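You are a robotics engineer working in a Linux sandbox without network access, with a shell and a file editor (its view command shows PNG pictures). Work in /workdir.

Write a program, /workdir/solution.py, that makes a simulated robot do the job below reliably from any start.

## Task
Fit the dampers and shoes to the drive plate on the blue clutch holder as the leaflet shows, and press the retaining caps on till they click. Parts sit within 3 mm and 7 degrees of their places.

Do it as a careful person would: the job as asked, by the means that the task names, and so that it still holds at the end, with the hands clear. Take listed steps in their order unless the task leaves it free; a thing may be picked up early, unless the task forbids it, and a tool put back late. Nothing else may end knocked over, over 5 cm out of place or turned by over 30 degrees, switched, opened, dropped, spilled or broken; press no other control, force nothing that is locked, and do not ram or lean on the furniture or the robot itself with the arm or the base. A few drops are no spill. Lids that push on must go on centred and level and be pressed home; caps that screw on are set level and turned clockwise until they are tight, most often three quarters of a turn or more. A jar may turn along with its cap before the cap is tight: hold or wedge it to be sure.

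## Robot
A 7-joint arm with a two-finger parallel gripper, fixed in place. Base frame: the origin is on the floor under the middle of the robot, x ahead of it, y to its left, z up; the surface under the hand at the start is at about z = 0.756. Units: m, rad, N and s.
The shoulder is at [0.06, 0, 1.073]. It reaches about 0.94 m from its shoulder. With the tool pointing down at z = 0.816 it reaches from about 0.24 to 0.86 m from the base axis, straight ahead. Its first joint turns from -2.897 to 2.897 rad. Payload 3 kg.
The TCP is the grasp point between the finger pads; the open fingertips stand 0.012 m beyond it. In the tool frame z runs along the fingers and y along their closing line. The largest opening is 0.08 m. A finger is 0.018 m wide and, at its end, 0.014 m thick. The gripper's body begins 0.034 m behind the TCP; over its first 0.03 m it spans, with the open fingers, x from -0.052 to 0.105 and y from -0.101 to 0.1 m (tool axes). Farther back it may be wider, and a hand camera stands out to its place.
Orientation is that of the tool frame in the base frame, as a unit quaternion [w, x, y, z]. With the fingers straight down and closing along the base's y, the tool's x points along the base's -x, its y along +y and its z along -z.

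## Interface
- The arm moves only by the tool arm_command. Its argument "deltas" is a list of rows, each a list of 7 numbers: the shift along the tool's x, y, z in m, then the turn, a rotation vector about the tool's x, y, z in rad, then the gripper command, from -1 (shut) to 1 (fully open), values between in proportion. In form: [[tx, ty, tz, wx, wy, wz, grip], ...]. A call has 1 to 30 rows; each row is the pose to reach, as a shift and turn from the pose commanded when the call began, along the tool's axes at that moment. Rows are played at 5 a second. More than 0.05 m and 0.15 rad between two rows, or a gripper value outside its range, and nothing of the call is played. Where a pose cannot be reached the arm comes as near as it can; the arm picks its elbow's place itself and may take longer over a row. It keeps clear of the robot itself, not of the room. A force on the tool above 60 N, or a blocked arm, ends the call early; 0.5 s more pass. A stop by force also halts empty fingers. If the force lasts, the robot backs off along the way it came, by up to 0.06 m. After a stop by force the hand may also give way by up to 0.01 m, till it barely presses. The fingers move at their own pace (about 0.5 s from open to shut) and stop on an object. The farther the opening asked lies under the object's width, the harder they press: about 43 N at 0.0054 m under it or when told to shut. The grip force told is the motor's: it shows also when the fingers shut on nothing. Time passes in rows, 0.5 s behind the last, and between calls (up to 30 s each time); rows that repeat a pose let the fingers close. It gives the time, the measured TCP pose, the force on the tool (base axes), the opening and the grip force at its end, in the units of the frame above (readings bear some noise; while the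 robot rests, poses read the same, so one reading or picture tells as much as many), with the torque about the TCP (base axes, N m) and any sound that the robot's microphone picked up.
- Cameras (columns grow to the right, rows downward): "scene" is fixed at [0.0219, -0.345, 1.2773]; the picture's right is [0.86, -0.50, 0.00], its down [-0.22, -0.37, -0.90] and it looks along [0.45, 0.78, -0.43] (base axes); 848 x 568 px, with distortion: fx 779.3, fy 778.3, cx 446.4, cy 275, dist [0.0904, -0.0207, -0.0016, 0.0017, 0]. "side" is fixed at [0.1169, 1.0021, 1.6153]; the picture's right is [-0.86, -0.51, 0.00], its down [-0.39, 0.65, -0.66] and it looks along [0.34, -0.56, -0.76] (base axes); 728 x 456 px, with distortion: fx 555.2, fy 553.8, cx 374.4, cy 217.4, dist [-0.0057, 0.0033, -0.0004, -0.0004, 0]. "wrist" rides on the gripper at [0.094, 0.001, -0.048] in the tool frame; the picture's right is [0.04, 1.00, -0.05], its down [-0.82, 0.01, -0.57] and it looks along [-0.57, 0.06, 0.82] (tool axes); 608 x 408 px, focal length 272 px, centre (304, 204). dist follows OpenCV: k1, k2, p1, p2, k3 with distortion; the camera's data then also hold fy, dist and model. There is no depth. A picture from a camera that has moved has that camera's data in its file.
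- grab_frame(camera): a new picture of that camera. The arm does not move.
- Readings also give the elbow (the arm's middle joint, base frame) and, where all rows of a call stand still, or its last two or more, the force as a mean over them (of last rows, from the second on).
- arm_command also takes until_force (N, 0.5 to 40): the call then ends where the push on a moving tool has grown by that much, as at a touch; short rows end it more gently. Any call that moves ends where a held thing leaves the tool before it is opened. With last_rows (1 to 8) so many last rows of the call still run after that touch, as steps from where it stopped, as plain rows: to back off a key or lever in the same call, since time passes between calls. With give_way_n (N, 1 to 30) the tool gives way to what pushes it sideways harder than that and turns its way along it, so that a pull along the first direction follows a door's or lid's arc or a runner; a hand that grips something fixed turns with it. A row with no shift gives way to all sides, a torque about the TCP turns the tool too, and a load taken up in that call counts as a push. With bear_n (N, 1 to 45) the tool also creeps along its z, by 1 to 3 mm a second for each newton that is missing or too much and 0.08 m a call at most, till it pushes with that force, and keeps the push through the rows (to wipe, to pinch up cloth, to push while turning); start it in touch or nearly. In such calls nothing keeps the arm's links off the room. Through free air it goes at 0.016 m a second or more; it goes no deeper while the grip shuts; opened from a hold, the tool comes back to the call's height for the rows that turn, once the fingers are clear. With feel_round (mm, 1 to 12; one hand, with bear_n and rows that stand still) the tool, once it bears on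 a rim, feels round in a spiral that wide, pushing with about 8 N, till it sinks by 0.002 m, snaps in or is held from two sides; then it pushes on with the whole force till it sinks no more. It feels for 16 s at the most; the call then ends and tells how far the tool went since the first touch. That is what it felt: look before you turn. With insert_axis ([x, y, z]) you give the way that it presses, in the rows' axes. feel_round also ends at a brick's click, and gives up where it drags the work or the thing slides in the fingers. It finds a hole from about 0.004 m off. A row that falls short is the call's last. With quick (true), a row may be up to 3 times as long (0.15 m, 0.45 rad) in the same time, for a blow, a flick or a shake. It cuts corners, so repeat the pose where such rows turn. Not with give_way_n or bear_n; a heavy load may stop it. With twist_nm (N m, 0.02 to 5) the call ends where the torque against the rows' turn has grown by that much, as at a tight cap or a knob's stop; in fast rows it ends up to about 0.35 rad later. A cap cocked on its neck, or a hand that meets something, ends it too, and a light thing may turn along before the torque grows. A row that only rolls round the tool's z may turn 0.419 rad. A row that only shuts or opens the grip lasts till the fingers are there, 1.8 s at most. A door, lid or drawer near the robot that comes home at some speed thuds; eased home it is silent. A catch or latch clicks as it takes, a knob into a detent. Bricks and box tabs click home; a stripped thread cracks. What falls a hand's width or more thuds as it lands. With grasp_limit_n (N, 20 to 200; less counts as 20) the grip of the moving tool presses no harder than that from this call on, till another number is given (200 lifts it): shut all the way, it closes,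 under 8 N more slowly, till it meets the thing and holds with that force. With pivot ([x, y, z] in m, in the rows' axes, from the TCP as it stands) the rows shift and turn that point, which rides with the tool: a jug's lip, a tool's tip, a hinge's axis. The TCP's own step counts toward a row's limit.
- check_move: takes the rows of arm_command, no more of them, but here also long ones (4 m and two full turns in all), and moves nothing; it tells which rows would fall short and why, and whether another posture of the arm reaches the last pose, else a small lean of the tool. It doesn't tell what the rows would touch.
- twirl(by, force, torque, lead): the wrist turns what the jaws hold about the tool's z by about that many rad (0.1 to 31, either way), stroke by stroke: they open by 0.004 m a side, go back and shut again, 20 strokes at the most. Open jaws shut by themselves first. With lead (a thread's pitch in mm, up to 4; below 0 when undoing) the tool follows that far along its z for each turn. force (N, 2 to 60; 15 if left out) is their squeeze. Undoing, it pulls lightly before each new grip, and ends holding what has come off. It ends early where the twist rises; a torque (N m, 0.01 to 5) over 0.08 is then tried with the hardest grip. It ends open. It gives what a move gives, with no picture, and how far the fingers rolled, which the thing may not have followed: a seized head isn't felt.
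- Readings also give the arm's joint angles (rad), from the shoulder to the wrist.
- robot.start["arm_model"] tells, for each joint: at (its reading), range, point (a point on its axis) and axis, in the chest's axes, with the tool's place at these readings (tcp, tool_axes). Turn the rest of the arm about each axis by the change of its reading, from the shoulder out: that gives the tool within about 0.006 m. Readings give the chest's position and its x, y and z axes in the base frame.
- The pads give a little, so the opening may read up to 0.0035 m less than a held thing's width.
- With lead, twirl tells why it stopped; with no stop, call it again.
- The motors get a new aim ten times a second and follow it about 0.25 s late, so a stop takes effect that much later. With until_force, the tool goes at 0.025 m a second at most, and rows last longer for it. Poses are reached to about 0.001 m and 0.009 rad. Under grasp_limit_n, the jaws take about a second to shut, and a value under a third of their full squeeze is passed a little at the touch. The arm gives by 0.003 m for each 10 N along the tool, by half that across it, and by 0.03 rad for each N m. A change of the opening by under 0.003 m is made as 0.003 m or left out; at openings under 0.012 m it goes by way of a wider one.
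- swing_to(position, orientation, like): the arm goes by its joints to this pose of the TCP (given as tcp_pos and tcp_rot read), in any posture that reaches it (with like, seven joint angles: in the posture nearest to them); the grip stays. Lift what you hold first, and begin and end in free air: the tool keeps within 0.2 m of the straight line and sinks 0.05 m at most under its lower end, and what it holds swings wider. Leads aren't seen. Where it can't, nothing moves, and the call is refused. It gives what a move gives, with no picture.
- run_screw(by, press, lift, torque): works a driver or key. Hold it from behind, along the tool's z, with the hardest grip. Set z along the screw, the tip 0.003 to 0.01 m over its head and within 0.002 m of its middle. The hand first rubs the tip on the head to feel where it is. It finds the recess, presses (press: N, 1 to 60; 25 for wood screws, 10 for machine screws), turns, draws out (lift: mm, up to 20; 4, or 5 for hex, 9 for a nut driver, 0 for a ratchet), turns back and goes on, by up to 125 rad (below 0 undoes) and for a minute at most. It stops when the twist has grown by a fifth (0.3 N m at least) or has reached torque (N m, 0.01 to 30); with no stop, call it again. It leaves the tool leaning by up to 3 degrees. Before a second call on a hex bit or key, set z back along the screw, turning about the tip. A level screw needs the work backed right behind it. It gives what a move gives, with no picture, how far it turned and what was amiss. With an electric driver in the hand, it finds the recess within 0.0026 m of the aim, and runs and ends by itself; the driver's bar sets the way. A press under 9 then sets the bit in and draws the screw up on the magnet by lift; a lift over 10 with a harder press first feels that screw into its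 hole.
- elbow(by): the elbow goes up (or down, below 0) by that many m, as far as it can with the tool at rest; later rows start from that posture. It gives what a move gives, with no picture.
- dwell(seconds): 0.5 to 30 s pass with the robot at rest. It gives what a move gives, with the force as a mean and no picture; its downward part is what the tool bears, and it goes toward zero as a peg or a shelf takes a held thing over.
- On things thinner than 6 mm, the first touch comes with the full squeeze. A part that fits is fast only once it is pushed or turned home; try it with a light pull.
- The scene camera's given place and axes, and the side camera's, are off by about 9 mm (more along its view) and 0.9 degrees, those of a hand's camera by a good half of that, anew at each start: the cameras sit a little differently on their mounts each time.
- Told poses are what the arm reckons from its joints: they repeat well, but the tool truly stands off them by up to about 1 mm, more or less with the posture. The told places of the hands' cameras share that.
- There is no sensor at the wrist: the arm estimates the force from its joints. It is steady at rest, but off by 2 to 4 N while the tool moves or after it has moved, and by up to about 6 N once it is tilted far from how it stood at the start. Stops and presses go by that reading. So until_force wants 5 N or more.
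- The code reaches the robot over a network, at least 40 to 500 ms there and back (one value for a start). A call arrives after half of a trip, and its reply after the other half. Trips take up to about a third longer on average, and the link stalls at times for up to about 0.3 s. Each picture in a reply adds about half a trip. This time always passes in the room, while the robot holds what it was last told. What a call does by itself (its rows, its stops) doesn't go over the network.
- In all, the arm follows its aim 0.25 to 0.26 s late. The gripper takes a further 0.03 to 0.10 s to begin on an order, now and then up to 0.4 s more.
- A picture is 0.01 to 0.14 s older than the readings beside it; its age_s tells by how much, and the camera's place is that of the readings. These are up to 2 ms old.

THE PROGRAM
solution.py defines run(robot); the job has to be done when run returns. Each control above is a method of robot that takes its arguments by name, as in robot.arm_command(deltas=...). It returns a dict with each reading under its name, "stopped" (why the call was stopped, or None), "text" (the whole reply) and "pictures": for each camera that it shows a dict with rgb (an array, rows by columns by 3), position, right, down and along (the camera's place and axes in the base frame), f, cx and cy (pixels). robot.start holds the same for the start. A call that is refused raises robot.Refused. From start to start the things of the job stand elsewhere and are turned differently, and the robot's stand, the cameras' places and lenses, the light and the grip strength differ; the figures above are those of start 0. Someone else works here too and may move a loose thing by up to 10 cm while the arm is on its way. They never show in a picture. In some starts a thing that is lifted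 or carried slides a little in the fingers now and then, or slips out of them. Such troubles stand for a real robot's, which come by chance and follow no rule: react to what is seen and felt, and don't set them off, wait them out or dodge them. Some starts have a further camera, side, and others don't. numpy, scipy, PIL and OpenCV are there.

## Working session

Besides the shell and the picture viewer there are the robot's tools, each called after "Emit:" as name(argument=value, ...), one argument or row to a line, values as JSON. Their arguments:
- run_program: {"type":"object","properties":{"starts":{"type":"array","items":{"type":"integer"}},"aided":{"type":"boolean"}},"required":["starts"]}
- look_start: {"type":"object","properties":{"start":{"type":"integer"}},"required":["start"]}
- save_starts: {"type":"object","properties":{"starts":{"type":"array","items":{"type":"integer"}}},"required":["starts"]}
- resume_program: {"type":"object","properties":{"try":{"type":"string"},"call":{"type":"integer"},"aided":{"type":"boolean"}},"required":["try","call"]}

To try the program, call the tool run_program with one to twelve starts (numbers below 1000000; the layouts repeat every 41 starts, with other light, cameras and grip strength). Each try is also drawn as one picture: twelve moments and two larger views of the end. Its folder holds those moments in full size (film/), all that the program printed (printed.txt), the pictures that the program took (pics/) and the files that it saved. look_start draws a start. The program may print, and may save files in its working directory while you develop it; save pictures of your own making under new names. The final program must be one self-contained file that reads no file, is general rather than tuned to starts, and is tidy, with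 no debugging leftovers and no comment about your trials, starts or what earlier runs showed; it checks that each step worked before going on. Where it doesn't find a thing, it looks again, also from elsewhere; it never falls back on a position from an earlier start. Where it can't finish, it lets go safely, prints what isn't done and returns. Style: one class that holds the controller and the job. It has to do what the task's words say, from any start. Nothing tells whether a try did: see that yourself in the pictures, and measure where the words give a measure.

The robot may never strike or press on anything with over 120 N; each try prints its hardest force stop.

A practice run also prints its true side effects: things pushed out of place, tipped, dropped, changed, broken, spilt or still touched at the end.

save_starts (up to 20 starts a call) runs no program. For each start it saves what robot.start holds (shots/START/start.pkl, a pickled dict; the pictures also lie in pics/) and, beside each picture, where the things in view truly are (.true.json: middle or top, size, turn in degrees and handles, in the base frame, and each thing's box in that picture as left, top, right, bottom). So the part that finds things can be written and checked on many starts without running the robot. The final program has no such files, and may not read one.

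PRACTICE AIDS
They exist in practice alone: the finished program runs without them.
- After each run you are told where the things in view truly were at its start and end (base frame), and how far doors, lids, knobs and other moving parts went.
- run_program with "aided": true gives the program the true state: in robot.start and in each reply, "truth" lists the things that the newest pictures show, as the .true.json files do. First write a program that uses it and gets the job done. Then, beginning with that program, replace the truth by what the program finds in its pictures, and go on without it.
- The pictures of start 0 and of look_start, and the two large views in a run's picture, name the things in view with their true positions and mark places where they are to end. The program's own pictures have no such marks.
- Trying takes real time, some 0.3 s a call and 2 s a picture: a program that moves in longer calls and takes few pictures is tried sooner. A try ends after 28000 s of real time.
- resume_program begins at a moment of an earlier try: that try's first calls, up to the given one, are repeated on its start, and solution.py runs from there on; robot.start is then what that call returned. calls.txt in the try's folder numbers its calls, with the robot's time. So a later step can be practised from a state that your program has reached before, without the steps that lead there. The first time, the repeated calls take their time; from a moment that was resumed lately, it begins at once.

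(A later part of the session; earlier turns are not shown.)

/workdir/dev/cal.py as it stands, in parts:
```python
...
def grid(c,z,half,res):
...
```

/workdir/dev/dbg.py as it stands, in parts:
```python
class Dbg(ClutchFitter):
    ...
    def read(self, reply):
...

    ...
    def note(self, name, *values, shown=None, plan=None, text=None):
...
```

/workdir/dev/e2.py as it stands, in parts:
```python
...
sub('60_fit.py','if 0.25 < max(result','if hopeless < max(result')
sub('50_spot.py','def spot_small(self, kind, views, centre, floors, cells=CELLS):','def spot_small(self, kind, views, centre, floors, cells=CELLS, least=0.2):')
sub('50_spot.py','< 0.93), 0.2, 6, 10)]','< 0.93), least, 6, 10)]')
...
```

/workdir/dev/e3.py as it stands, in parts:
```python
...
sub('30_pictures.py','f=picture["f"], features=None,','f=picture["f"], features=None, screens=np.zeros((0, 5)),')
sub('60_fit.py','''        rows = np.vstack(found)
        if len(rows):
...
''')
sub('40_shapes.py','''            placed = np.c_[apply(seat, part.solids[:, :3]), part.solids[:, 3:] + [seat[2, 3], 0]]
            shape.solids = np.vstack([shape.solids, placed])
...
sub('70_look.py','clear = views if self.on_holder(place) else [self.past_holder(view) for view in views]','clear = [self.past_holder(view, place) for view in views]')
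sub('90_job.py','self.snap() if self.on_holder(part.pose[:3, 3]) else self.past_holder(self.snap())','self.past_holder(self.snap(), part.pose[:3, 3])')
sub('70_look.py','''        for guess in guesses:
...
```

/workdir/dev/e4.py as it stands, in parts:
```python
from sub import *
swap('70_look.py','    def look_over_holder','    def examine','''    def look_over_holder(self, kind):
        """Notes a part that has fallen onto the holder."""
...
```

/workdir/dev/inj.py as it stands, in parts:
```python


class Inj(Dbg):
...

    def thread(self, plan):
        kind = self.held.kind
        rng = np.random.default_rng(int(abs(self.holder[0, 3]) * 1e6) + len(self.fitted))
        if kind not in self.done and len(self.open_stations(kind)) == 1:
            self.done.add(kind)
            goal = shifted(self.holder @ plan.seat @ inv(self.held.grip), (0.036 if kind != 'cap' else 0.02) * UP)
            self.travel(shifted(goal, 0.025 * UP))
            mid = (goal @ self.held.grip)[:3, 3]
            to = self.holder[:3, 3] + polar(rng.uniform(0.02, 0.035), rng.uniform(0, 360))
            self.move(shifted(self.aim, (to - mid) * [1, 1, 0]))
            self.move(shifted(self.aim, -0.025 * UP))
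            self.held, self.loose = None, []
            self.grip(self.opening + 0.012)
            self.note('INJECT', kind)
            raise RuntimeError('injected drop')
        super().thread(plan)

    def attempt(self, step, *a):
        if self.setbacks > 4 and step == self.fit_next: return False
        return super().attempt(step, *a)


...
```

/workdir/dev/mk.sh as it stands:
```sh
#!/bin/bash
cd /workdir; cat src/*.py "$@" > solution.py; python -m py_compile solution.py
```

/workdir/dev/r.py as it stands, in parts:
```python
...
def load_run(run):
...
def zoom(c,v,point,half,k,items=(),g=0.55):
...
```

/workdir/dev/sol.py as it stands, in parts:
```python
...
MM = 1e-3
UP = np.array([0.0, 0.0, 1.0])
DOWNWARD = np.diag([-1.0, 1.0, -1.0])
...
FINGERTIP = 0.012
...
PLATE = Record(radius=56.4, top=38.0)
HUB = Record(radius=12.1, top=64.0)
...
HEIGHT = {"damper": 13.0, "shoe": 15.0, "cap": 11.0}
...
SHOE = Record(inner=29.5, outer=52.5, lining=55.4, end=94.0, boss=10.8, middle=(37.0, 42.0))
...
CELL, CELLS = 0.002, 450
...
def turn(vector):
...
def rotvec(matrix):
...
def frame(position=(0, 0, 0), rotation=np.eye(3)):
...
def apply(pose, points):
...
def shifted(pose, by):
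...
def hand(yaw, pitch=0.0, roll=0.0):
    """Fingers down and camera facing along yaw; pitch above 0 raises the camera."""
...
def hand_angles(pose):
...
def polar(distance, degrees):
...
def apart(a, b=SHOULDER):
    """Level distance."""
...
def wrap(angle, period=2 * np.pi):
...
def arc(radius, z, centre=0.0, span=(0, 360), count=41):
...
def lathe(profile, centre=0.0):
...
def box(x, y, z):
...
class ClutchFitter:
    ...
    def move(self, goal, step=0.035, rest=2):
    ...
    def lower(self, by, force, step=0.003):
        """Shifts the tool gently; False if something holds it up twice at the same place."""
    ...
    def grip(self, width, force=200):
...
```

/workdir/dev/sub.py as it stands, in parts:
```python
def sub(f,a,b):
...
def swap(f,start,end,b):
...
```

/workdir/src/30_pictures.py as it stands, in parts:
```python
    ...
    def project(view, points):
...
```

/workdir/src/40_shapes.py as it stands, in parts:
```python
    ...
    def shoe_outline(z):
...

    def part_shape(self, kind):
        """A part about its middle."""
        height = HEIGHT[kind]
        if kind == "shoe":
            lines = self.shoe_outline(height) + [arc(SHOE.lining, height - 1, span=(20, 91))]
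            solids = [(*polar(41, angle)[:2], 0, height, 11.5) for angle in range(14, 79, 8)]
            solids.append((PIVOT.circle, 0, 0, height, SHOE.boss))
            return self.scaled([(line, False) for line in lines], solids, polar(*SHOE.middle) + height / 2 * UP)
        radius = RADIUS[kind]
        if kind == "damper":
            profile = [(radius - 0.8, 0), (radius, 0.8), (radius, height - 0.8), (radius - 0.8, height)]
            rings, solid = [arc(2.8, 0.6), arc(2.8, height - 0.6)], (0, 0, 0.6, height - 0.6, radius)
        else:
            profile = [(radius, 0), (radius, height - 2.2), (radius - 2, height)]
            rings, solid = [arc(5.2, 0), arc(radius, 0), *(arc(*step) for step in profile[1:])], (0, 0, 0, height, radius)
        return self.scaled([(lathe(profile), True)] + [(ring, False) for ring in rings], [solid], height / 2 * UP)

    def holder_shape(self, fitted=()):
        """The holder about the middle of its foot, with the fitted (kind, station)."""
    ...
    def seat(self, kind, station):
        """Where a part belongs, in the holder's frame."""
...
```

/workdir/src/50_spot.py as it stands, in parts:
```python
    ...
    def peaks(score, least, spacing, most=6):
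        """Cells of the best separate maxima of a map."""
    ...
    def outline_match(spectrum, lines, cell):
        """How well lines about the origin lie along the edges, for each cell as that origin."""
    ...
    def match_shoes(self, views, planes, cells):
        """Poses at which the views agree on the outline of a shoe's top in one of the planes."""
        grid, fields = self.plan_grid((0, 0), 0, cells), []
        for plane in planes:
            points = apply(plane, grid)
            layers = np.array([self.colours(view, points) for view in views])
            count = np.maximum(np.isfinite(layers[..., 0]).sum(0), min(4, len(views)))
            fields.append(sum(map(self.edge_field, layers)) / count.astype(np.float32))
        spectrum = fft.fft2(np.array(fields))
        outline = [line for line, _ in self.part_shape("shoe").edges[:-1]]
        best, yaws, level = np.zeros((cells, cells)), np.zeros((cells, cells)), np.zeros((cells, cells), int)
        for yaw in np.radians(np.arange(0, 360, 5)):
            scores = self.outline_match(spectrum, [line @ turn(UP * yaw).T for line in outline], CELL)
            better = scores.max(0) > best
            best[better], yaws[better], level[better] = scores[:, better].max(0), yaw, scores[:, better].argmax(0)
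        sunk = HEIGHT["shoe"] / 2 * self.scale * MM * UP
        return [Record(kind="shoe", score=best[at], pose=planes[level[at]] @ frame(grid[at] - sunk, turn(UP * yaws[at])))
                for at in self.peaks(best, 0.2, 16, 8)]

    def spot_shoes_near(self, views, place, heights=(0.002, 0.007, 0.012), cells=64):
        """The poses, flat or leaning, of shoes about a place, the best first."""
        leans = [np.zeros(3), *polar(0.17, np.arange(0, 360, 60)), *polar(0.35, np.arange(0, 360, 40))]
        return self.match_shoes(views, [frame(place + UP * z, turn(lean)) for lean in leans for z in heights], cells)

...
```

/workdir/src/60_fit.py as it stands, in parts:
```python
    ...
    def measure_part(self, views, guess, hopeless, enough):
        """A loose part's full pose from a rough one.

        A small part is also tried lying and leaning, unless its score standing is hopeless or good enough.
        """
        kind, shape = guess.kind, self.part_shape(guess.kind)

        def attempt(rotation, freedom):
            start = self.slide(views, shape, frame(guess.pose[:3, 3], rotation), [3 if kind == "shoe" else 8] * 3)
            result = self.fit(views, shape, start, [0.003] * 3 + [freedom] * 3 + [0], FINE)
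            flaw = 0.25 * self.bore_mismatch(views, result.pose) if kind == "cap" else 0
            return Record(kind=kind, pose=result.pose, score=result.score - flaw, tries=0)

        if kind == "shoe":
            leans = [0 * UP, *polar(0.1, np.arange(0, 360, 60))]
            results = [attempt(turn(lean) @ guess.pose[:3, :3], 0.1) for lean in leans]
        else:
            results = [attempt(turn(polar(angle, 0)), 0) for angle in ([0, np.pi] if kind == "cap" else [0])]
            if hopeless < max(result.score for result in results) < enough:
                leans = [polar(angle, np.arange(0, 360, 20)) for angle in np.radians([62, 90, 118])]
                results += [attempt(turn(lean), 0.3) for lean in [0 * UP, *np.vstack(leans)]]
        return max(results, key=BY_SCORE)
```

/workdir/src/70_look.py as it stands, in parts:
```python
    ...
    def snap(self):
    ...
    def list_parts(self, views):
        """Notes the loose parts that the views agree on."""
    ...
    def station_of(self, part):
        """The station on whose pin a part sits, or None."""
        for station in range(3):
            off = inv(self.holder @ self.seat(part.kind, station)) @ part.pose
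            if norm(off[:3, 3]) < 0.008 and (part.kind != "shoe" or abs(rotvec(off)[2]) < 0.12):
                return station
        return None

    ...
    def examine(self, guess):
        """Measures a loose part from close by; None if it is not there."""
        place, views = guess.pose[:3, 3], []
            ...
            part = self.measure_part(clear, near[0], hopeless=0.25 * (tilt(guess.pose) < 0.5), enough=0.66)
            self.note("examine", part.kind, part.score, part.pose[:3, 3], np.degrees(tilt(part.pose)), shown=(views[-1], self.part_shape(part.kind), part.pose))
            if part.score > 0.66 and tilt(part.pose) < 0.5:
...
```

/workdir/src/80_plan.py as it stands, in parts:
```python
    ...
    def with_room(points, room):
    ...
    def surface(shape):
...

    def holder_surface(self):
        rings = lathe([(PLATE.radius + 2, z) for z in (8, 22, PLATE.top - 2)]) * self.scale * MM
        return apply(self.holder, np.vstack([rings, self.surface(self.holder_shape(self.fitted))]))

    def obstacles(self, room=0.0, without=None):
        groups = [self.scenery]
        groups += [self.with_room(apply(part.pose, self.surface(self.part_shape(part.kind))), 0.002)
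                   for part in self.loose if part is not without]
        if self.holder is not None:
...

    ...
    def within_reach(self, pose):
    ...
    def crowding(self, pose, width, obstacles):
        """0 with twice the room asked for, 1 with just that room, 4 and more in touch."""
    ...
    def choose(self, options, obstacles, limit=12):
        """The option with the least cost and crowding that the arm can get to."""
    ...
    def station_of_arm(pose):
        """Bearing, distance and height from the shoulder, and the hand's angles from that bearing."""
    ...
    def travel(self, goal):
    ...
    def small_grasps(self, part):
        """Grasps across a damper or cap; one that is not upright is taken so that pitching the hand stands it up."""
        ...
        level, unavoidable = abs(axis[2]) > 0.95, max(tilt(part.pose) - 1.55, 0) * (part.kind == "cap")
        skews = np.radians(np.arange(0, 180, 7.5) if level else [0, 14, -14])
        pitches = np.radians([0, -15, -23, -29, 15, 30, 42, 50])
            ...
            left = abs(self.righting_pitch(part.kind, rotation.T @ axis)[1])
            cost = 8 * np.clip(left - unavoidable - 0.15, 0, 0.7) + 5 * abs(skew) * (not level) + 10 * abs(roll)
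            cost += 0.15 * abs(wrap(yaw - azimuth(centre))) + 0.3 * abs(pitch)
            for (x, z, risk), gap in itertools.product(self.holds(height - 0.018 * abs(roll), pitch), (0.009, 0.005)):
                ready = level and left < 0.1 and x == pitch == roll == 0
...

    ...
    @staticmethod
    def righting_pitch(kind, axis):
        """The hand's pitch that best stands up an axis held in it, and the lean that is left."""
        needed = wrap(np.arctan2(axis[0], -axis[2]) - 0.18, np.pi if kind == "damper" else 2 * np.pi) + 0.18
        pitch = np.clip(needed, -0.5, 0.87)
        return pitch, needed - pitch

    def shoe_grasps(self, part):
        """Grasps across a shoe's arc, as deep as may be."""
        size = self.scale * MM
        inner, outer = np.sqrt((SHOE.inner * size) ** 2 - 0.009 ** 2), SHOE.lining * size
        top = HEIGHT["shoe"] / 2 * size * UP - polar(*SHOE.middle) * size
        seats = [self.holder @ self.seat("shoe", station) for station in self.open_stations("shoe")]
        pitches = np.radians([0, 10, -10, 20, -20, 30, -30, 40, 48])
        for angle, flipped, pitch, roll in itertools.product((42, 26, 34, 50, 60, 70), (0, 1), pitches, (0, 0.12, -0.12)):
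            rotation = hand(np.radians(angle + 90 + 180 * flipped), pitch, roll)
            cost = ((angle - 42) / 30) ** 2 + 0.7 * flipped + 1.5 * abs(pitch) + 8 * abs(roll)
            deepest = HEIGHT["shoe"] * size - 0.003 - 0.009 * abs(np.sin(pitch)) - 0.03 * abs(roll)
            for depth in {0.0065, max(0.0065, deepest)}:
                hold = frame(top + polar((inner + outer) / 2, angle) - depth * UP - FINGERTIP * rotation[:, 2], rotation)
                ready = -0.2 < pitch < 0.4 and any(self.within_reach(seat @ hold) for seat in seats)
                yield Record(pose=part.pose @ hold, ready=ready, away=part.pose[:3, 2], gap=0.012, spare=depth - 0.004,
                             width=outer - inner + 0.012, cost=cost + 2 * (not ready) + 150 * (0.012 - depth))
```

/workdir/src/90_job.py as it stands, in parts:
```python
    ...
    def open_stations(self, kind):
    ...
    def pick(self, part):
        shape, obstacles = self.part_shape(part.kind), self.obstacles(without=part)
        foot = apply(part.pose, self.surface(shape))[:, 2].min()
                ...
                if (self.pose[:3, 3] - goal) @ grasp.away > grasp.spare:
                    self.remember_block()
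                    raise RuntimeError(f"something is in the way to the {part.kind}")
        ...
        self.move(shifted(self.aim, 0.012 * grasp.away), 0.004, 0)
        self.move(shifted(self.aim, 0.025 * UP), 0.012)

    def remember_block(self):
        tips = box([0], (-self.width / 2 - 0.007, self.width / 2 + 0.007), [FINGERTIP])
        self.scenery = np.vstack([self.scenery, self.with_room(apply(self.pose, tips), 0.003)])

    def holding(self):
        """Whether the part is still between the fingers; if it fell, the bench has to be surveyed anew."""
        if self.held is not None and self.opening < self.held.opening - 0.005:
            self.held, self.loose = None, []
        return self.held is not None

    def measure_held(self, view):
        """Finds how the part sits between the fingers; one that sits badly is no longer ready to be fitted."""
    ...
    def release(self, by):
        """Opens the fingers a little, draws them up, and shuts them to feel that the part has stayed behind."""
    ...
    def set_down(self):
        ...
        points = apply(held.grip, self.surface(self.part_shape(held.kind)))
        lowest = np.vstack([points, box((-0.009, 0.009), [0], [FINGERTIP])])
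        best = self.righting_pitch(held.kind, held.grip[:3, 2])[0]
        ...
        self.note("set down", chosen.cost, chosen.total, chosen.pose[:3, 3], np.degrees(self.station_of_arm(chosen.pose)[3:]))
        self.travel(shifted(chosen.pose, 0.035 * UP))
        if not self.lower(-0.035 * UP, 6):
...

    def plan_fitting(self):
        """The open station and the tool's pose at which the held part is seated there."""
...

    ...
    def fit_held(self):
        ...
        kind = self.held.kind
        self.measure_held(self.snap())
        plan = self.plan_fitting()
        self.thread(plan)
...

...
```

```bash
cd /workdir; for s in 7 14 16 10 18; do echo == $s; awk '/INJECT/{f=1} f' runs/025_start$s/notes.txt | grep -B8 "in the way" | grep "examine\|SETBACK\|grasp\|touch\|felt\|hover" | cut -c1-130 | head -22; done
```

```text
== 7
335 examine damper 0.53 [0.516 0.378 0.814] 1.02 T[ 0.4 -0.6  0.8] 0 #54
351 examine damper 0.63 [0.516 0.378 0.814] 0.00 T[ 0.5 -0.6  1. ] 0 #56
351 grasp 3.47 7.78 [-79.1  50.   -0. ] False
359 hover 0.50 [-0.7 -0.2 -0. ] #57
361 felt [ 1.8 -0.  17.9] [ 1.5 -0.1  0.1]
363 felt [ 1.5 -0.  18.1] [0.2 0.2 1. ]
363 touch [ 1.5 -0.  23.1] [0.2 0.2 1. ]
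363 SETBACK something is in the way to the damper
374 examine damper 0.52 [0.516 0.377 0.814] 0.00 T[ 0.3 -0.5  1. ] 0 #59
389 examine damper 0.63 [0.516 0.378 0.814] 0.00 T[ 0.5 -0.6  0.9] 0 #61
389 grasp 3.47 7.26 [-77.8  50.    0. ] False
397 hover 0.48 [-0.9 -0.4  0. ] #62
399 felt [ 1.8 -0.3 17.1] [ 1.   0.2 -0.5]
400 felt [ 1.7 -0.1 17.2] [1.2 0.2 0. ]
400 touch [ 1.7 -0.1 22.2] [1.2 0.2 0. ]
400 SETBACK something is in the way to the damper
412 examine damper 0.52 [0.516 0.377 0.814] 0.00 T[ 0.4 -0.4  0.8] 0 #64
427 examine damper 0.65 [0.516 0.378 0.814] 0.00 T[ 0.4 -0.6  1. ] 0 #66
427 grasp 3.45 7.82 [-73.4  50.    0. ] False
435 hover 0.54 [-0.5 -0.   0. ] #67
437 felt [ 1.5 -0.7 14.3] [ 1.7 -0.3  0.4]
439 felt [ 1.3 -0.6 14.5] [ 1.7 -0.3  0.9]
== 14
284 examine damper 0.59 [0.362 0.654 0.816] 84.87 T[-0.9  0.5 -0.2] 90 #54
297 examine damper 0.61 [0.362 0.654 0.816] 93.48 T[-1.   0.5 -0.3] 90 #56
297 grasp 6.50 11.39 [ 16.6 -28.5 -11.8] False
308 hover 0.00 [0. 0. 0.] #57
310 felt [ 0.4 -0.1 12.5] [-0.7 -2.7  0.6]
311 felt [ 0.3 -0.1 12.4] [-3.1 -7.7  5.2]
311 touch [ 0.3 -0.1 17.4] [-3.1 -7.7  5.2]
311 SETBACK something is in the way to the damper
321 examine damper 0.61 [0.362 0.654 0.817] 91.97 T[-0.9  0.6 -0.6] 90 #59
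334 examine damper 0.59 [0.362 0.654 0.817] 93.40 T[-1.   0.5 -0.6] 90 #61
334 grasp 5.80 13.76 [ 15.  -28.8  -7.2] False
344 hover 0.00 [0. 0. 0.] #62
346 felt [ 0.3 -0.9 11.9] [ 0.8 -2.2  1.8]
347 felt [-0.2 -0.5 11.9] [ 0.4 -2.7 -0.2]
347 touch [-0.2 -0.5 16.9] [ 0.4 -2.7 -0.2]
347 SETBACK something is in the way to the damper
356 examine damper 0.55 [0.362 0.655 0.816] 89.23 T[-1.   0.2 -0.5] 90 #64
370 examine damper 0.57 [0.362 0.655 0.816] 92.87 T[-1.1  0.4 -0.5] 90 #66
370 grasp 4.22 14.73 [ -2.2 -23.    0. ] False
378 hover 0.00 [0. 0. 0.] #67
380 felt [-0.1 -0.4 14.5] [ 0.3 -5.   0.9]
381 felt [-0.2 -0.5 14.5] [-2.3 -3.5  1.5]
== 16
623 SETBACK there is no room or reach for the hand
634 examine shoe 0.84 [0.341 0.462 0.814] 24.95 T[ 1.1 -1.  -0.9] 25 #99
634 SETBACK there is no room or reach for the hand
645 examine shoe 0.82 [0.341 0.462 0.813] 24.75 T[ 0.7 -1.4 -0.3] 25 #101
645 grasp 5.91 22.01 [-47.8  36.4 -22.9] False
653 hover 0.85 [-0.1  0.2  0. ] #102
657 felt [-1.   2.3  5.7] [1.8 1.5 2.9]
657 touch [-1.   2.3  5.7] [1.8 1.5 2.9]
657 SETBACK something is in the way to the shoe
668 examine shoe 0.82 [0.341 0.462 0.814] 24.85 T[ 0.9 -1.1 -0.8] 25 #104
668 grasp 5.91 25.95 [-47.9  36.5 -23.2] False
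676 hover 0.82 [ 0.2  0.5 -0. ] #105
681 felt [-0.5  1.7  5.2] [2.  2.5 0.2]
681 touch [-0.5  1.7  5.2] [2.  2.5 0.2]
681 SETBACK something is in the way to the shoe
== 10
314 examine damper 0.57 [0.291 0.581 0.812] 98.04 T[-0.6  0.2 -1.6] 90 #54
328 examine damper 0.61 [0.291 0.581 0.811] 96.63 T[-0.6 -0.  -1.4] 90 #56
328 grasp 5.64 9.28 [ 59.4 -22.9   6.8] False
341 hover 0.45 [ 0.8 -1.   0. ] #57
344 felt [ 0.7  0.2 10.4] [2.5 0.5 0.9]
345 felt [ 0.2  0.2 10.6] [3.1 0.7 1.4]
345 touch [ 0.2  0.2 15.6] [3.1 0.7 1.4]
345 SETBACK something is in the way to the damper
1102 SETBACK there is no room or reach for the hand
1115 examine cap 0.67 [0.295 0.572 0.813] 89.16 T[ 1.4  0.3 -1. ] 93 #162
1130 examine cap 0.60 [0.295 0.572 0.814] 2.39 T[ 0.6  0.5 -1.8] 93 #164
1130 grasp 6.02 24.32 [-85.2   0.  -10.3] False
1138 hover 0.50 [1.  0.4 0. ] #165
1141 felt [-0.   1.3  5.7] [2.5 0.3 1.1]
1142 felt [-0.1  1.1  5.7] [2.8 2.  0.1]
1142 touch [-0.1  1.1 10.7] [2.8 2.  0.1]
1142 SETBACK something is in the way to the cap
== 18
297 examine damper 0.58 [0.357 0.476 0.801] 0.00 T[-0.2  0.4  1.2] 0 #54
311 examine damper 0.64 [0.357 0.476 0.801] 0.92 T[-0.1  0.4  0.9] 0 #56
311 grasp 5.23 8.75 [-50.1   0.   10.3] False
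319 hover 0.60 [-0.1 -0.1  0. ] #57
321 felt [-0.   0.8 10.1] [-1.  -2.5  2. ]
322 felt [0.1 0.7 9.9] [-0.2 -2.   0.7]
322 touch [ 0.1  0.7 14.9] [-0.2 -2.   0.7]
322 SETBACK something is in the way to the damper
```

```bash
cd /workdir; echo == 12; awk '/SLIP/{f=1} f' runs/025_start12/notes.txt | grep "SLIP\|shoe\|SETBACK" | cut -c1-130 | head -30; grep -B6 SLIP runs/025_start12/notes.txt | cut -c1-130; echo == 25;  awk '/INJECT/{f=1} f' runs/025_start25/notes.txt | grep "fallen\|examine" | cut -c1-130 | head -12; grep -H SLIP runs/025*/notes.txt
```

```text
== 12
501 SLIP shoe from holder 87 height 115
501 SETBACK the part slipped out of the fingers
531 list shoe 0.71 0.71 [0.138 0.648 0.77 ] 1.69
531 list shoe 0.42 0.46 [0.229 0.716 0.758] 3.12
531 list shoe 0.43 0.46 [0.229 0.716 0.758] 3.12
551 examine shoe 0.76 [0.138 0.649 0.77 ] 0.02 T[ 0.9 -0.1  0.1] 0 #91
587 seated shoe 0.78 0.50 [-0.  -0.3  0.1] #96
617 list shoe 0.43 0.47 [0.228 0.717 0.758] 4.81
617 list shoe 0.44 0.47 [0.228 0.717 0.758] 4.81
654 fallen shoe 0.33 0.55 [0.303 0.603 0.795] 0.20
654 fallen shoe 0.29 0.18 [0.275 0.67  0.795] 3.51
654 fallen shoe 0.28 0.37 [0.239 0.64  0.782] 11.33
654 fallen shoe 0.28 0.36 [0.239 0.609 0.786] 21.86
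654 SETBACK no loose shoe is to be seen
711 list shoe 0.43 0.47 [0.229 0.716 0.759] 2.43
711 list shoe 0.44 0.47 [0.229 0.716 0.759] 2.43
747 fallen shoe 0.34 0.53 [0.303 0.603 0.795] 0.45
747 fallen shoe 0.30 0.33 [0.239 0.64  0.782] 11.73
747 fallen shoe 0.29 0.23 [0.275 0.672 0.797] 4.65
747 fallen shoe 0.26 0.34 [0.24  0.608 0.785] 15.57
747 SETBACK no loose shoe is to be seen
803 list shoe 0.44 0.46 [0.229 0.716 0.759] 3.22
803 list shoe 0.44 0.46 [0.229 0.716 0.759] 3.22
841 fallen shoe 0.33 0.55 [0.303 0.603 0.795] 0.71
841 fallen shoe 0.29 0.38 [0.239 0.64  0.782] 15.03
841 fallen shoe 0.29 0.19 [0.275 0.668 0.793] 15.01
841 fallen shoe 0.27 0.30 [0.239 0.608 0.783] 11.98
841 SETBACK no loose shoe is to be seen
894 list shoe 0.42 0.46 [0.229 0.716 0.758] 3.05
894 list shoe 0.42 0.46 [0.229 0.716 0.758] 3.05
475 seated shoe 0.75 0.50 [0.1 0.  0. ] #75
486 examine shoe 0.75 [0.083 0.844 0.77 ] 0.50 T[0.5 0.  0.1] 0 #77
486 grasp 2.33 2.33 [ 40.2 -10.   -7.4] True
489 hover 0.75 [-0.1 -0.1 -0. ] #78
494 grip 25.70 26.19 [-0.5 -0.3  0.2]
497 held 0.83 [-9.2  6.6 13.1] [-0.4 -0.1  0. ] 25.70 T[-1.1 -0.8 -0.1] 0 #79
501 SLIP shoe from holder 87 height 115
== 25
384 fallen damper 0.271698 0.23 [0.482 0.368 0.814] 59.35
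384 fallen damper 0.1921587 0.22 [0.482 0.369 0.818] 6.48
384 fallen damper 0.18696737 0.36 [0.457 0.408 0.809] 67.34
384 fallen damper 0.17642593 0.31 [0.437 0.434 0.811] 128.96
384 fallen damper 0.119556904 0.22 [0.502 0.432 0.801] 85.76
478 fallen damper 0.27447844 0.27 [0.483 0.365 0.818] 5.30
478 fallen damper 0.20279837 0.23 [0.482 0.369 0.818] 4.78
478 fallen damper 0.192235 0.33 [0.456 0.408 0.81 ] 112.24
478 fallen damper 0.19143343 0.29 [0.434 0.439 0.801] 83.00
478 fallen damper 0.12997723 0.24 [0.499 0.434 0.801] 120.81
478 fallen damper 0.0970912 0.56 [0.441 0.433 0.811] 0.00
478 fallen damper 0.08702278 0.46 [0.465 0.412 0.808] 2.06
runs/025_start12/notes.txt:501 SLIP shoe from holder 87 height 115
runs/025_start24/notes.txt:740 SLIP shoe from holder 28 height 86
runs/025_start25/notes.txt:114 SLIP damper from holder 115 height 50
```

```bash
cd /workdir/dev; cat > q11.py <<'EOF'
import glob,re,numpy as np
from collections import Counter
C=Counter()
for d in sorted(glob.glob('/workdir/runs/02[1-9]_start*')):
    L=[l for l in open(d+'/notes.txt') if l[0]!=' ']; kind=None; seq=None; out=[]
    def flush():
        global seq
        if seq:
            z=[x[1] for x in seq if x[1] is not None]; C[kind0]+=1
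            base={'damper':8,'cap':9,'shoe':7.6 if d.split('/')[-1]>='023' else 13}[kind0]
            if len(z)<len(seq) or max(z)-base>1.8: out.append(kind0+':'+','.join('%ds %s'%(t,'OUT' if v is None else '%.1f'%(v-base)) for t,v in seq[:3])); C[kind0+' slid']+=1
        seq=None
    for l in L:
        w=l.split()
        if w[1]=='examine': flush(); kind=w[2]
        if w[1]=='grip': seq=[]; t0=int(w[0]); kind0=kind
        if w[1]=='held' and seq is not None: seq.append((int(w[0])-t0,float(re.findall(r'-?\d+\.?\d*',l.split('[')[1])[2])))
        if w[1]=='SETBACK' and ('slipped' in l or 'left the' in l) and seq is not None: seq.append((int(w[0])-t0,None))
    flush()
    if out: print(d.split('/')[-1],' | '.join(out))
print(C)
EOF
python q11.py; cat > q9.py <<'EOF'
from r import *
at=load_run('025_start12'); row=[]
p=np.array([.231,.709,.76])
for i in sorted(range(80,112),key=lambda i:norm(at.S[i]['pose'][:3,3]-p))[:12]:
    c,v=at(i); px=c.project(v,p)
    if 30<px[0]<578 and 30<px[1]<378: row.append(zoom(c,v,p,60,2.5))
print([t for t in c.truth if 'shoe' in t['name']])
cv2.imwrite('o.png',np.hstack(row[:6]))
EOF
python q9.py
```

```text
021_start1 shoe:2s OUT
021_start13 damper:3s 0.8,6s OUT | shoe:2s OUT | shoe:3s 1.3,5s OUT
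021_start29 shoe:4s 3.4,17s 3.0,20s 3.0
021_start36 shoe:3s -0.6,16s 2.8,18s 2.7 | shoe:3s -0.1,6s OUT
022_start11 shoe:3s -0.4,13s 4.5,15s 4.6 | shoe:3s 0.8,12s 3.5
022_start15 damper:3s 0.1,7s OUT | shoe:3s 0.9,12s 4.5,15s 4.4
022_start21 shoe:3s 0.3,13s 3.0,15s 3.0
022_start27 shoe:3s 1.4,5s OUT | shoe:3s 2.1,7s 2.1,9s 2.1
023_start11 shoe:3s 4.8,7s 8.3 | shoe:3s 4.9,17s 9.2
023_start13 damper:3s -0.5,7s OUT
023_start21 shoe:3s -0.7,14s 3.0,16s 5.0 | shoe:2s 5.7,12s 8.9
023_start36 damper:3s 0.2,8s 2.5,10s 2.3 | shoe:3s 0.0,16s 5.5,18s 5.7
024_start0 shoe:3s 7.1,11s 7.0,14s 7.0
024_start16 damper:4s 2.1,6s 2.1,9s 2.0
025_start10 shoe:3s 2.4
025_start12 shoe:3s 5.5,7s OUT
025_start16 damper:3s 1.9,6s 2.0,9s 1.9
025_start24 damper:4s 3.1,8s 3.1,12s 3.1 | shoe:4s -0.2,9s 4.1,12s 4.1 | shoe:3s OUT
025_start25 damper:2s OUT
Counter({'damper': 126, 'shoe': 108, 'cap': 79, 'shoe slid': 22, 'damper slid': 8})
[{'name': 'clutch shoe', 'centre': [0.276, 0.59, 0.796], 'size': [0.055, 0.063, 0.014], 'yaw': -128.0, 'tilt': 0, 'foot_top_z': [0.789, 0.803]}, {'name': 'clutch shoe', 'centre': [0.3, 0.641, 0.796], 'size': [0.055, 0.063, 0.014], 'yaw': -8.0, 'tilt': 0, 'foot_top_z': [0.789, 0.803]}, {'name': 'clutch shoe', 'centre': [0.231, 0.709, 0.76], 'size': [0.055, 0.063, 0.014], 'yaw': 83.0, 'tilt': 180, 'foot_top_z': [0.752, 0.767]}, {'name': 'shoe board', 'centre': [0.12, 0.774, 0.758], 'size': [0.143, 0.229, 0.011], 'yaw': -23.0, 'tilt': 0, 'foot_top_z': [0.752, 0.763]}]
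```

View /workdir/dev/o.png

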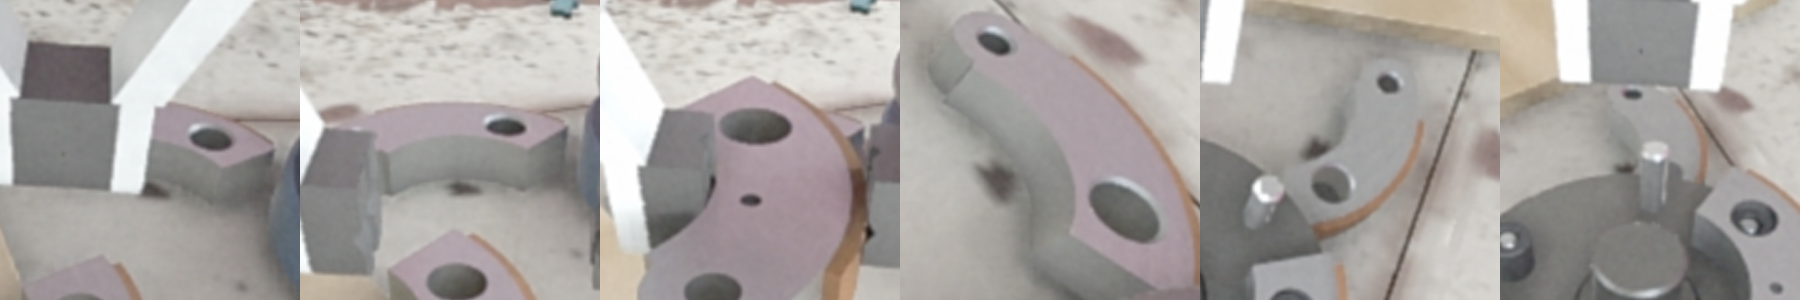

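```bash
cd /workdir/dev && cp -r ../src ../dev/src_025 && cat > e5.py <<'EOF'
from sub import *
# overturned shoes: shape, search
sub('40_shapes.py','''    def part_shape(self, kind):
        """A part about its middle."""''','''    def part_shape(self, kind, pose=np.eye(4)):
        """A part about its middle; a shoe has the edges of the face that is up in a pose."""''')
sub('40_shapes.py','''            lines = self.shoe_outline(height) + [arc(SHOE.lining, height - 1, span=(20, 91))]
''','''            face = height * (pose[2, 2] > 0)
            lines = self.shoe_outline(face) + [arc(SHOE.lining, abs(face - 1), span=(20, 91))]
''')
swap('50_spot.py','        best, yaws, level = np.zeros','    def spot_shoes_near','''        turns = [turn(UP * yaw) @ face for face in faces for yaw in np.radians(np.arange(0, 360, 5))]
        best, (which, level) = np.zeros((cells, cells)), np.zeros((2, cells, cells), int)
        for number, rotation in enumerate(turns):
            scores = self.outline_match(spectrum, [line @ rotation.T for line in outline], CELL)
            better = scores.max(0) > best
            best[better], which[better], level[better] = scores[:, better].max(0), number, scores[:, better].argmax(0)
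        sunk = HEIGHT["shoe"] / 2 * self.scale * MM * UP
        return [Record(kind="shoe", score=best[at], pose=planes[level[at]] @ frame(grid[at] - sunk, turns[which[at]]))
                for at in self.peaks(best, 0.2, 16, 8)]

'''.replace('for face in faces','for face in (np.eye(3), DOWNWARD)'))
sub('50_spot.py',"the outline of a shoe's top in one","the outline of a shoe, either way up, in one")
sub('60_fit.py','kind, shape = guess.kind, self.part_shape(guess.kind)','kind, shape = guess.kind, self.part_shape(guess.kind, guess.pose)')
sub('70_look.py','shown=(views[-1], self.part_shape(part.kind), part.pose))','shown=(views[-1], self.part_shape(part.kind, part.pose), part.pose))')
sub('90_job.py','shape, obstacles = self.part_shape(part.kind), self.obstacles(without=part)','shape, obstacles = self.part_shape(part.kind, part.pose), self.obstacles(without=part)')
sub('70_look.py','(part.kind != "shoe" or abs(rotvec(off)[2]) < 0.12)','(part.kind != "shoe" or off[2, 2] > 0 and abs(rotvec(off)[2]) < 0.12)')
# obstacles
swap('80_plan.py','    def holder_surface','    def obstacles','''    def holder_surface(self):
        rings = [lathe([(PLATE.radius + 2, z) for z in (8, 22, PLATE.top - 2)])]
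        rings += [arc(HUB.radius, z, count=13) for z in np.arange(PLATE.top + 6, HUB.top, 6)]
        rings += [arc(pin.radius, z, polar(pin.circle, pin.angle + 120 * station), count=9)
                  for pin in (PIVOT, PEG) for station in range(3) for z in np.arange(PLATE.top + 6, pin.top, 6)]
        return apply(self.holder, np.vstack([np.vstack(rings) * self.scale * MM, self.surface(self.holder_shape(self.fitted))]))

''')
# grasps
sub('80_plan.py','else [0, 14, -14])','else [0, 14, -14, 28, -28, 76, 90, 104])')
sub('80_plan.py','''            cost = 8 * np.clip(left - unavoidable - 0.15, 0, 0.7) + 5 * abs(skew) * (not level) + 10 * abs(roll)
''','''            cost = 8 * np.clip(left - unavoidable - 0.15, 0, 0.7) + 5 * abs(skew) * (not level)
            cost = min(cost, 7) + 10 * abs(roll)
''')
swap('80_plan.py','    def righting_pitch',None,'''    def righting_pitch(kind, axis):
        """The hand's pitch that best stands up an axis held in it, and the lean that is left."""
        needed = wrap(np.arctan2(axis[0], -axis[2]) - 0.18, np.pi if kind == "damper" else 2 * np.pi) + 0.18
        if kind == "shoe" and 2 < needed < 2.8:
            return 1.48, needed - 1.48
        pitch = np.clip(wrap(needed, np.pi) if kind == "shoe" else needed, -0.5, 0.87)
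        return pitch, needed - pitch

    def shoe_grasps(self, part):
        """Grasps across a shoe's arc, as deep as may be; an overturned one is taken so that it can be tipped over."""
        size, face = self.scale * MM, np.sign(part.pose[2, 2])
        inner, outer = np.sqrt((SHOE.inner * size) ** 2 - 0.009 ** 2), SHOE.lining * size
        seats = [self.holder @ self.seat("shoe", station) for station in self.open_stations("shoe")]
        angles, pitches = (42, 34, 50, 26, 60, 70, 14, 82), np.radians([0, 10, -10, 20, -20, 30, -27, -32, 40, 48])
        for angle, back, pitch, roll in itertools.product(angles, (0, 1), pitches, (0, 0.12, -0.12, 0.25, -0.25)):
            rotation = turn(polar(np.pi * (face < 0), angle)) @ hand(np.radians(angle + 90 + 180 * back), pitch, roll)
            cost = ((angle - 42) / 30) ** 2 + 8 * abs(roll)
            cost += 0.7 * back + 1.5 * abs(pitch) if face > 0 else min(15 * (pitch + 0.56), 4 + abs(pitch))
            deepest = HEIGHT["shoe"] * size - 0.003 - 0.009 * abs(np.sin(pitch)) - 0.03 * abs(roll)
            for depth, gap in itertools.product({0.0065, max(0.0065, deepest)}, (0.012, 0.006)):
                tips = polar((inner + outer) / 2, angle) - polar(*SHOE.middle) * size
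                tips += face * (HEIGHT["shoe"] / 2 * size - depth) * UP
                hold = frame(tips - FINGERTIP * rotation[:, 2], rotation)
                ready = face > 0 and -0.2 < pitch < 0.4 and abs(roll) < 0.2 and 20 < angle < 75
                ready = ready and any(self.within_reach(seat @ hold) for seat in seats)
                yield Record(pose=part.pose @ hold, ready=ready, away=face * part.pose[:3, 2], gap=gap,
                             spare=depth - 0.004, width=outer - inner + gap,
                             cost=cost + 2 * (not ready) + 150 * (0.012 - depth) + (gap < 0.012))
''')
sub('90_job.py','''        self.move(shifted(self.aim, 0.025 * UP), 0.012)

    def remember_block(self):
        tips = box([0], (-self.width / 2 - 0.007, self.width / 2 + 0.007), [FINGERTIP])
        self.scenery = np.vstack([self.scenery, self.with_room(apply(self.pose, tips), 0.003)])
''','''        self.move(shifted(self.aim, 0.025 * UP), 0.012)
        if grasp.ready:
            taken = self.held.grip
            self.measure_held(self.snap())
            if self.held.grip[2, 3] > taken[2, 3] + 0.0035:
                self.put_at(shifted(seen.pose @ inv(self.held.grip), 0.001 * UP))
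                raise RuntimeError(f"the {part.kind} slid in the fingers and was put back")

    def remember_block(self, goal):
        """Notes the places of the fingertips as obstacles."""
        tips = box([0], (-self.width / 2 - 0.007, self.width / 2 + 0.007), [FINGERTIP - 0.002])
        self.scenery = np.vstack([self.scenery, self.with_room(apply(frame(goal, self.pose), tips), 0.003)])
''')
sub('90_job.py','self.remember_block()','self.remember_block(goal + 0.004 * UP)')
sub('90_job.py','''        self.measure_held(self.snap())
        plan = self.plan_fitting()''','''        plan = self.plan_fitting()''')
sub('90_job.py','lowest = np.vstack([points, box((-0.009, 0.009), [0], [FINGERTIP])])','lowest = np.vstack([points, box((-0.009, 0.009), [0], [FINGERTIP]), (-0.056, 0, -0.047)])')
swap('90_job.py','        self.travel(shifted(chosen.pose, 0.035 * UP))','    def plan_fitting','''        self.put_at(chosen.pose)

    def put_at(self, goal):
        """Lowers the tool to a pose and lets go; a shoe that is on its end there falls onto its face."""
        self.travel(shifted(goal, 0.035 * UP))
        if not self.lower(-0.035 * UP, 6):
            self.note("touch", (self.pose[:3, 3] - goal[:3, 3]) / MM, self.force)
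            self.move(shifted(self.aim, 0.001 * UP))
        part = Record(kind=self.held.kind, pose=goal @ self.held.grip, score=1, tries=0)
        if part.kind == "shoe" and abs(part.pose[2, 2]) < 0.7:
            self.grip(0.06)
            self.move(shifted(self.aim, 0.01 * UP - 0.02 * self.aim[:3, 2]), 0.003)
            part.pose = frame([*self.pose[:2, 3] + 0.01 * self.pose[:2, 2], self.bench + 0.007])
        self.release(0.007)
        self.loose.append(part)

''')
EOF
python e5.py; cat > q12.py <<'EOF'
from r import *
import time
np.set_printoptions(precision=2,suppress=True)
for run,i in (('025_start7',57),('025_start14',57),('025_start10',57),('025_start18',57),('025_start16',102),('024_start17',71)):
    at=load_run(run); c,v=at(i); c.setbacks=1; c.can_travel=lambda p:True
    part=min(c.loose,key=lambda p:apart(p.pose[:3,3],c.pose[:3,3]))
    shape, obstacles = c.part_shape(part.kind), c.obstacles(without=part)
    foot = apply(part.pose, c.surface(shape))[:, 2].min(); t=time.time()
    options = list(c.shoe_grasps(part) if part.kind == "shoe" else c.small_grasps(part))
    ob=obstacles[obstacles[:, 2] > foot + 0.004]
    g = c.choose(options, ob, limit=99)
    cr=[c.crowding(o.pose,o.width,ob) if c.within_reach(o.pose) else 99 for o in options]; k=np.argmin(cr)
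    print(run,part.kind,len(options),'cost %.1f crowd %.1f'%(g.cost,g.total-g.cost),np.degrees(c.station_of_arm(g.pose)[3:]),'| least crowd %.1f cost %.1f'%(cr[k],options[k].cost),'%.1fs'%(time.time()-t))
at=load_run('025_start12'); n=len(at.S)
hi=[i for i in range(96,n) if at.S[i]['pose'][2,3]>at.S[i]['bench']+.28][:10]; V=[at(i)[1] for i in hi]; c=at(hi[-1])[0]; c.setbacks=1
c.note=lambda *a,**k:print('  ',*[np.round(x,3) if not isinstance(x,str) else x for x in a]); t=time.time(); c.list_parts(V); print(time.time()-t)
EOF
python q12.py
```

```text
025_start7 damper 3072 cost 5.9 crowd 8.0 [ 32.57   0.   -10.31] | least crowd 8.0 cost 5.9 1.7s
025_start14 damper 1920 cost 9.3 crowd 9.2 [-2.82  0.    6.3 ] | least crowd 8.5 cost 10.0 0.9s
025_start10 damper 1920 cost 12.9 crowd 1.7 [-28.44   0.   -10.31] | least crowd 1.7 cost 13.2 1.0s
025_start18 damper 3072 cost 5.2 crowd 6.2 [-42.56   0.    10.31] | least crowd 6.2 cost 5.5 1.7s
025_start16 shoe 1856 cost 7.9 crowd 3.8 [-38.76  40.57 -18.98] | least crowd 3.6 cost 8.9 1.3s
024_start17 damper 3072 cost 0.2 crowd 6.8 [80.11  0.    0.  ] | least crowd 2.3 cost 5.8 1.6s
   list shoe 0.595 0.761 [0.23 0.71 0.76] 178.481
   list cap 0.378 0.589 [0.43 0.5  0.77] 0.0
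   list cap 0.363 0.591 [0.42 0.56 0.77] 0.0
   list cap 0.359 0.653 [0.42 0.63 0.77] 0.0
   list damper 0.567 0.413 [0.23 0.7  0.75] 118.723
   list damper 0.548 0.237 [0.48 0.54 0.76] 0.0
   list damper 0.532 0.137 [0.37 0.63 0.75] 0.0
   list damper 0.525 0.199 [0.66 0.41 0.75] 0.0
   list damper 0.524 0.137 [0.35 0.61 0.75] 0.0
   list damper 0.513 0.083 [0.33 0.56 0.77] 0.0
   list damper 0.497 0.151 [0.34 0.59 0.76] 0.0
   list damper 0.465 0.1 [0.51 0.53 0.76] 0.0
   list damper 0.439 0.544 [0.24 0.76 0.75] 110.765
9.655167818069458
```

```bash
cd /workdir/dev; sed -i 's/c.setbacks=1; c.can_travel/c.scenery=c.scenery[apart(c.scenery[:,:3],c.holder[:3,3])>.09]; c.setbacks=1; c.can_travel/; /^at=load_run(.025_start12/,$d' q12.py; python q12.py
```

```text
025_start7 damper 3072 cost 4.1 crowd 4.4 [32.73  0.    0.  ] | least crowd 3.7 cost 5.9 1.8s
025_start14 damper 1920 cost 9.3 crowd 3.6 [-2.98  0.   -6.3 ] | least crowd 3.2 cost 10.0 1.0s
025_start10 damper 1920 cost 8.9 crowd 2.1 [48.07  0.    0.  ] | least crowd 0.8 cost 11.5 1.0s
025_start18 damper 3072 cost 5.2 crowd 6.2 [-42.56   0.    10.31] | least crowd 6.2 cost 5.5 1.8s
025_start16 shoe 1856 cost 7.9 crowd 3.8 [-38.76  40.57 -18.98] | least crowd 3.2 cost 8.9 1.5s
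024_start17 damper 3072 cost 0.2 crowd 6.8 [80.11  0.    0.  ] | least crowd 2.3 cost 5.8 1.9s
```

```bash
cd /workdir/dev && python - <<'EOF'
s=open('inj.py').read()
s=s.replace("if kind not in self.done and len","if kind != 'cap' and kind not in self.done and len")
s=s.replace("    def attempt(","""    flipped = False

    def shoe_grasps(self, part):
        for o in super().shoe_grasps(part):
            if not self.flipped:
                o.cost += 15 * (hand_angles(o.pose)[1] + 0.56); o.ready = False
            yield o

    def righting_pitch(self, kind, axis):
        if kind == 'shoe' and not self.flipped:
            self.flipped = True; self.note('INJECT flip')
            return 1.48, 0
        return super().righting_pitch(kind, axis)

    def attempt(""")
open('inj.py','w').write(s)
EOF
./mk.sh dev/dbg.py dev/inj.py && echo ok
```

```text
ok
```

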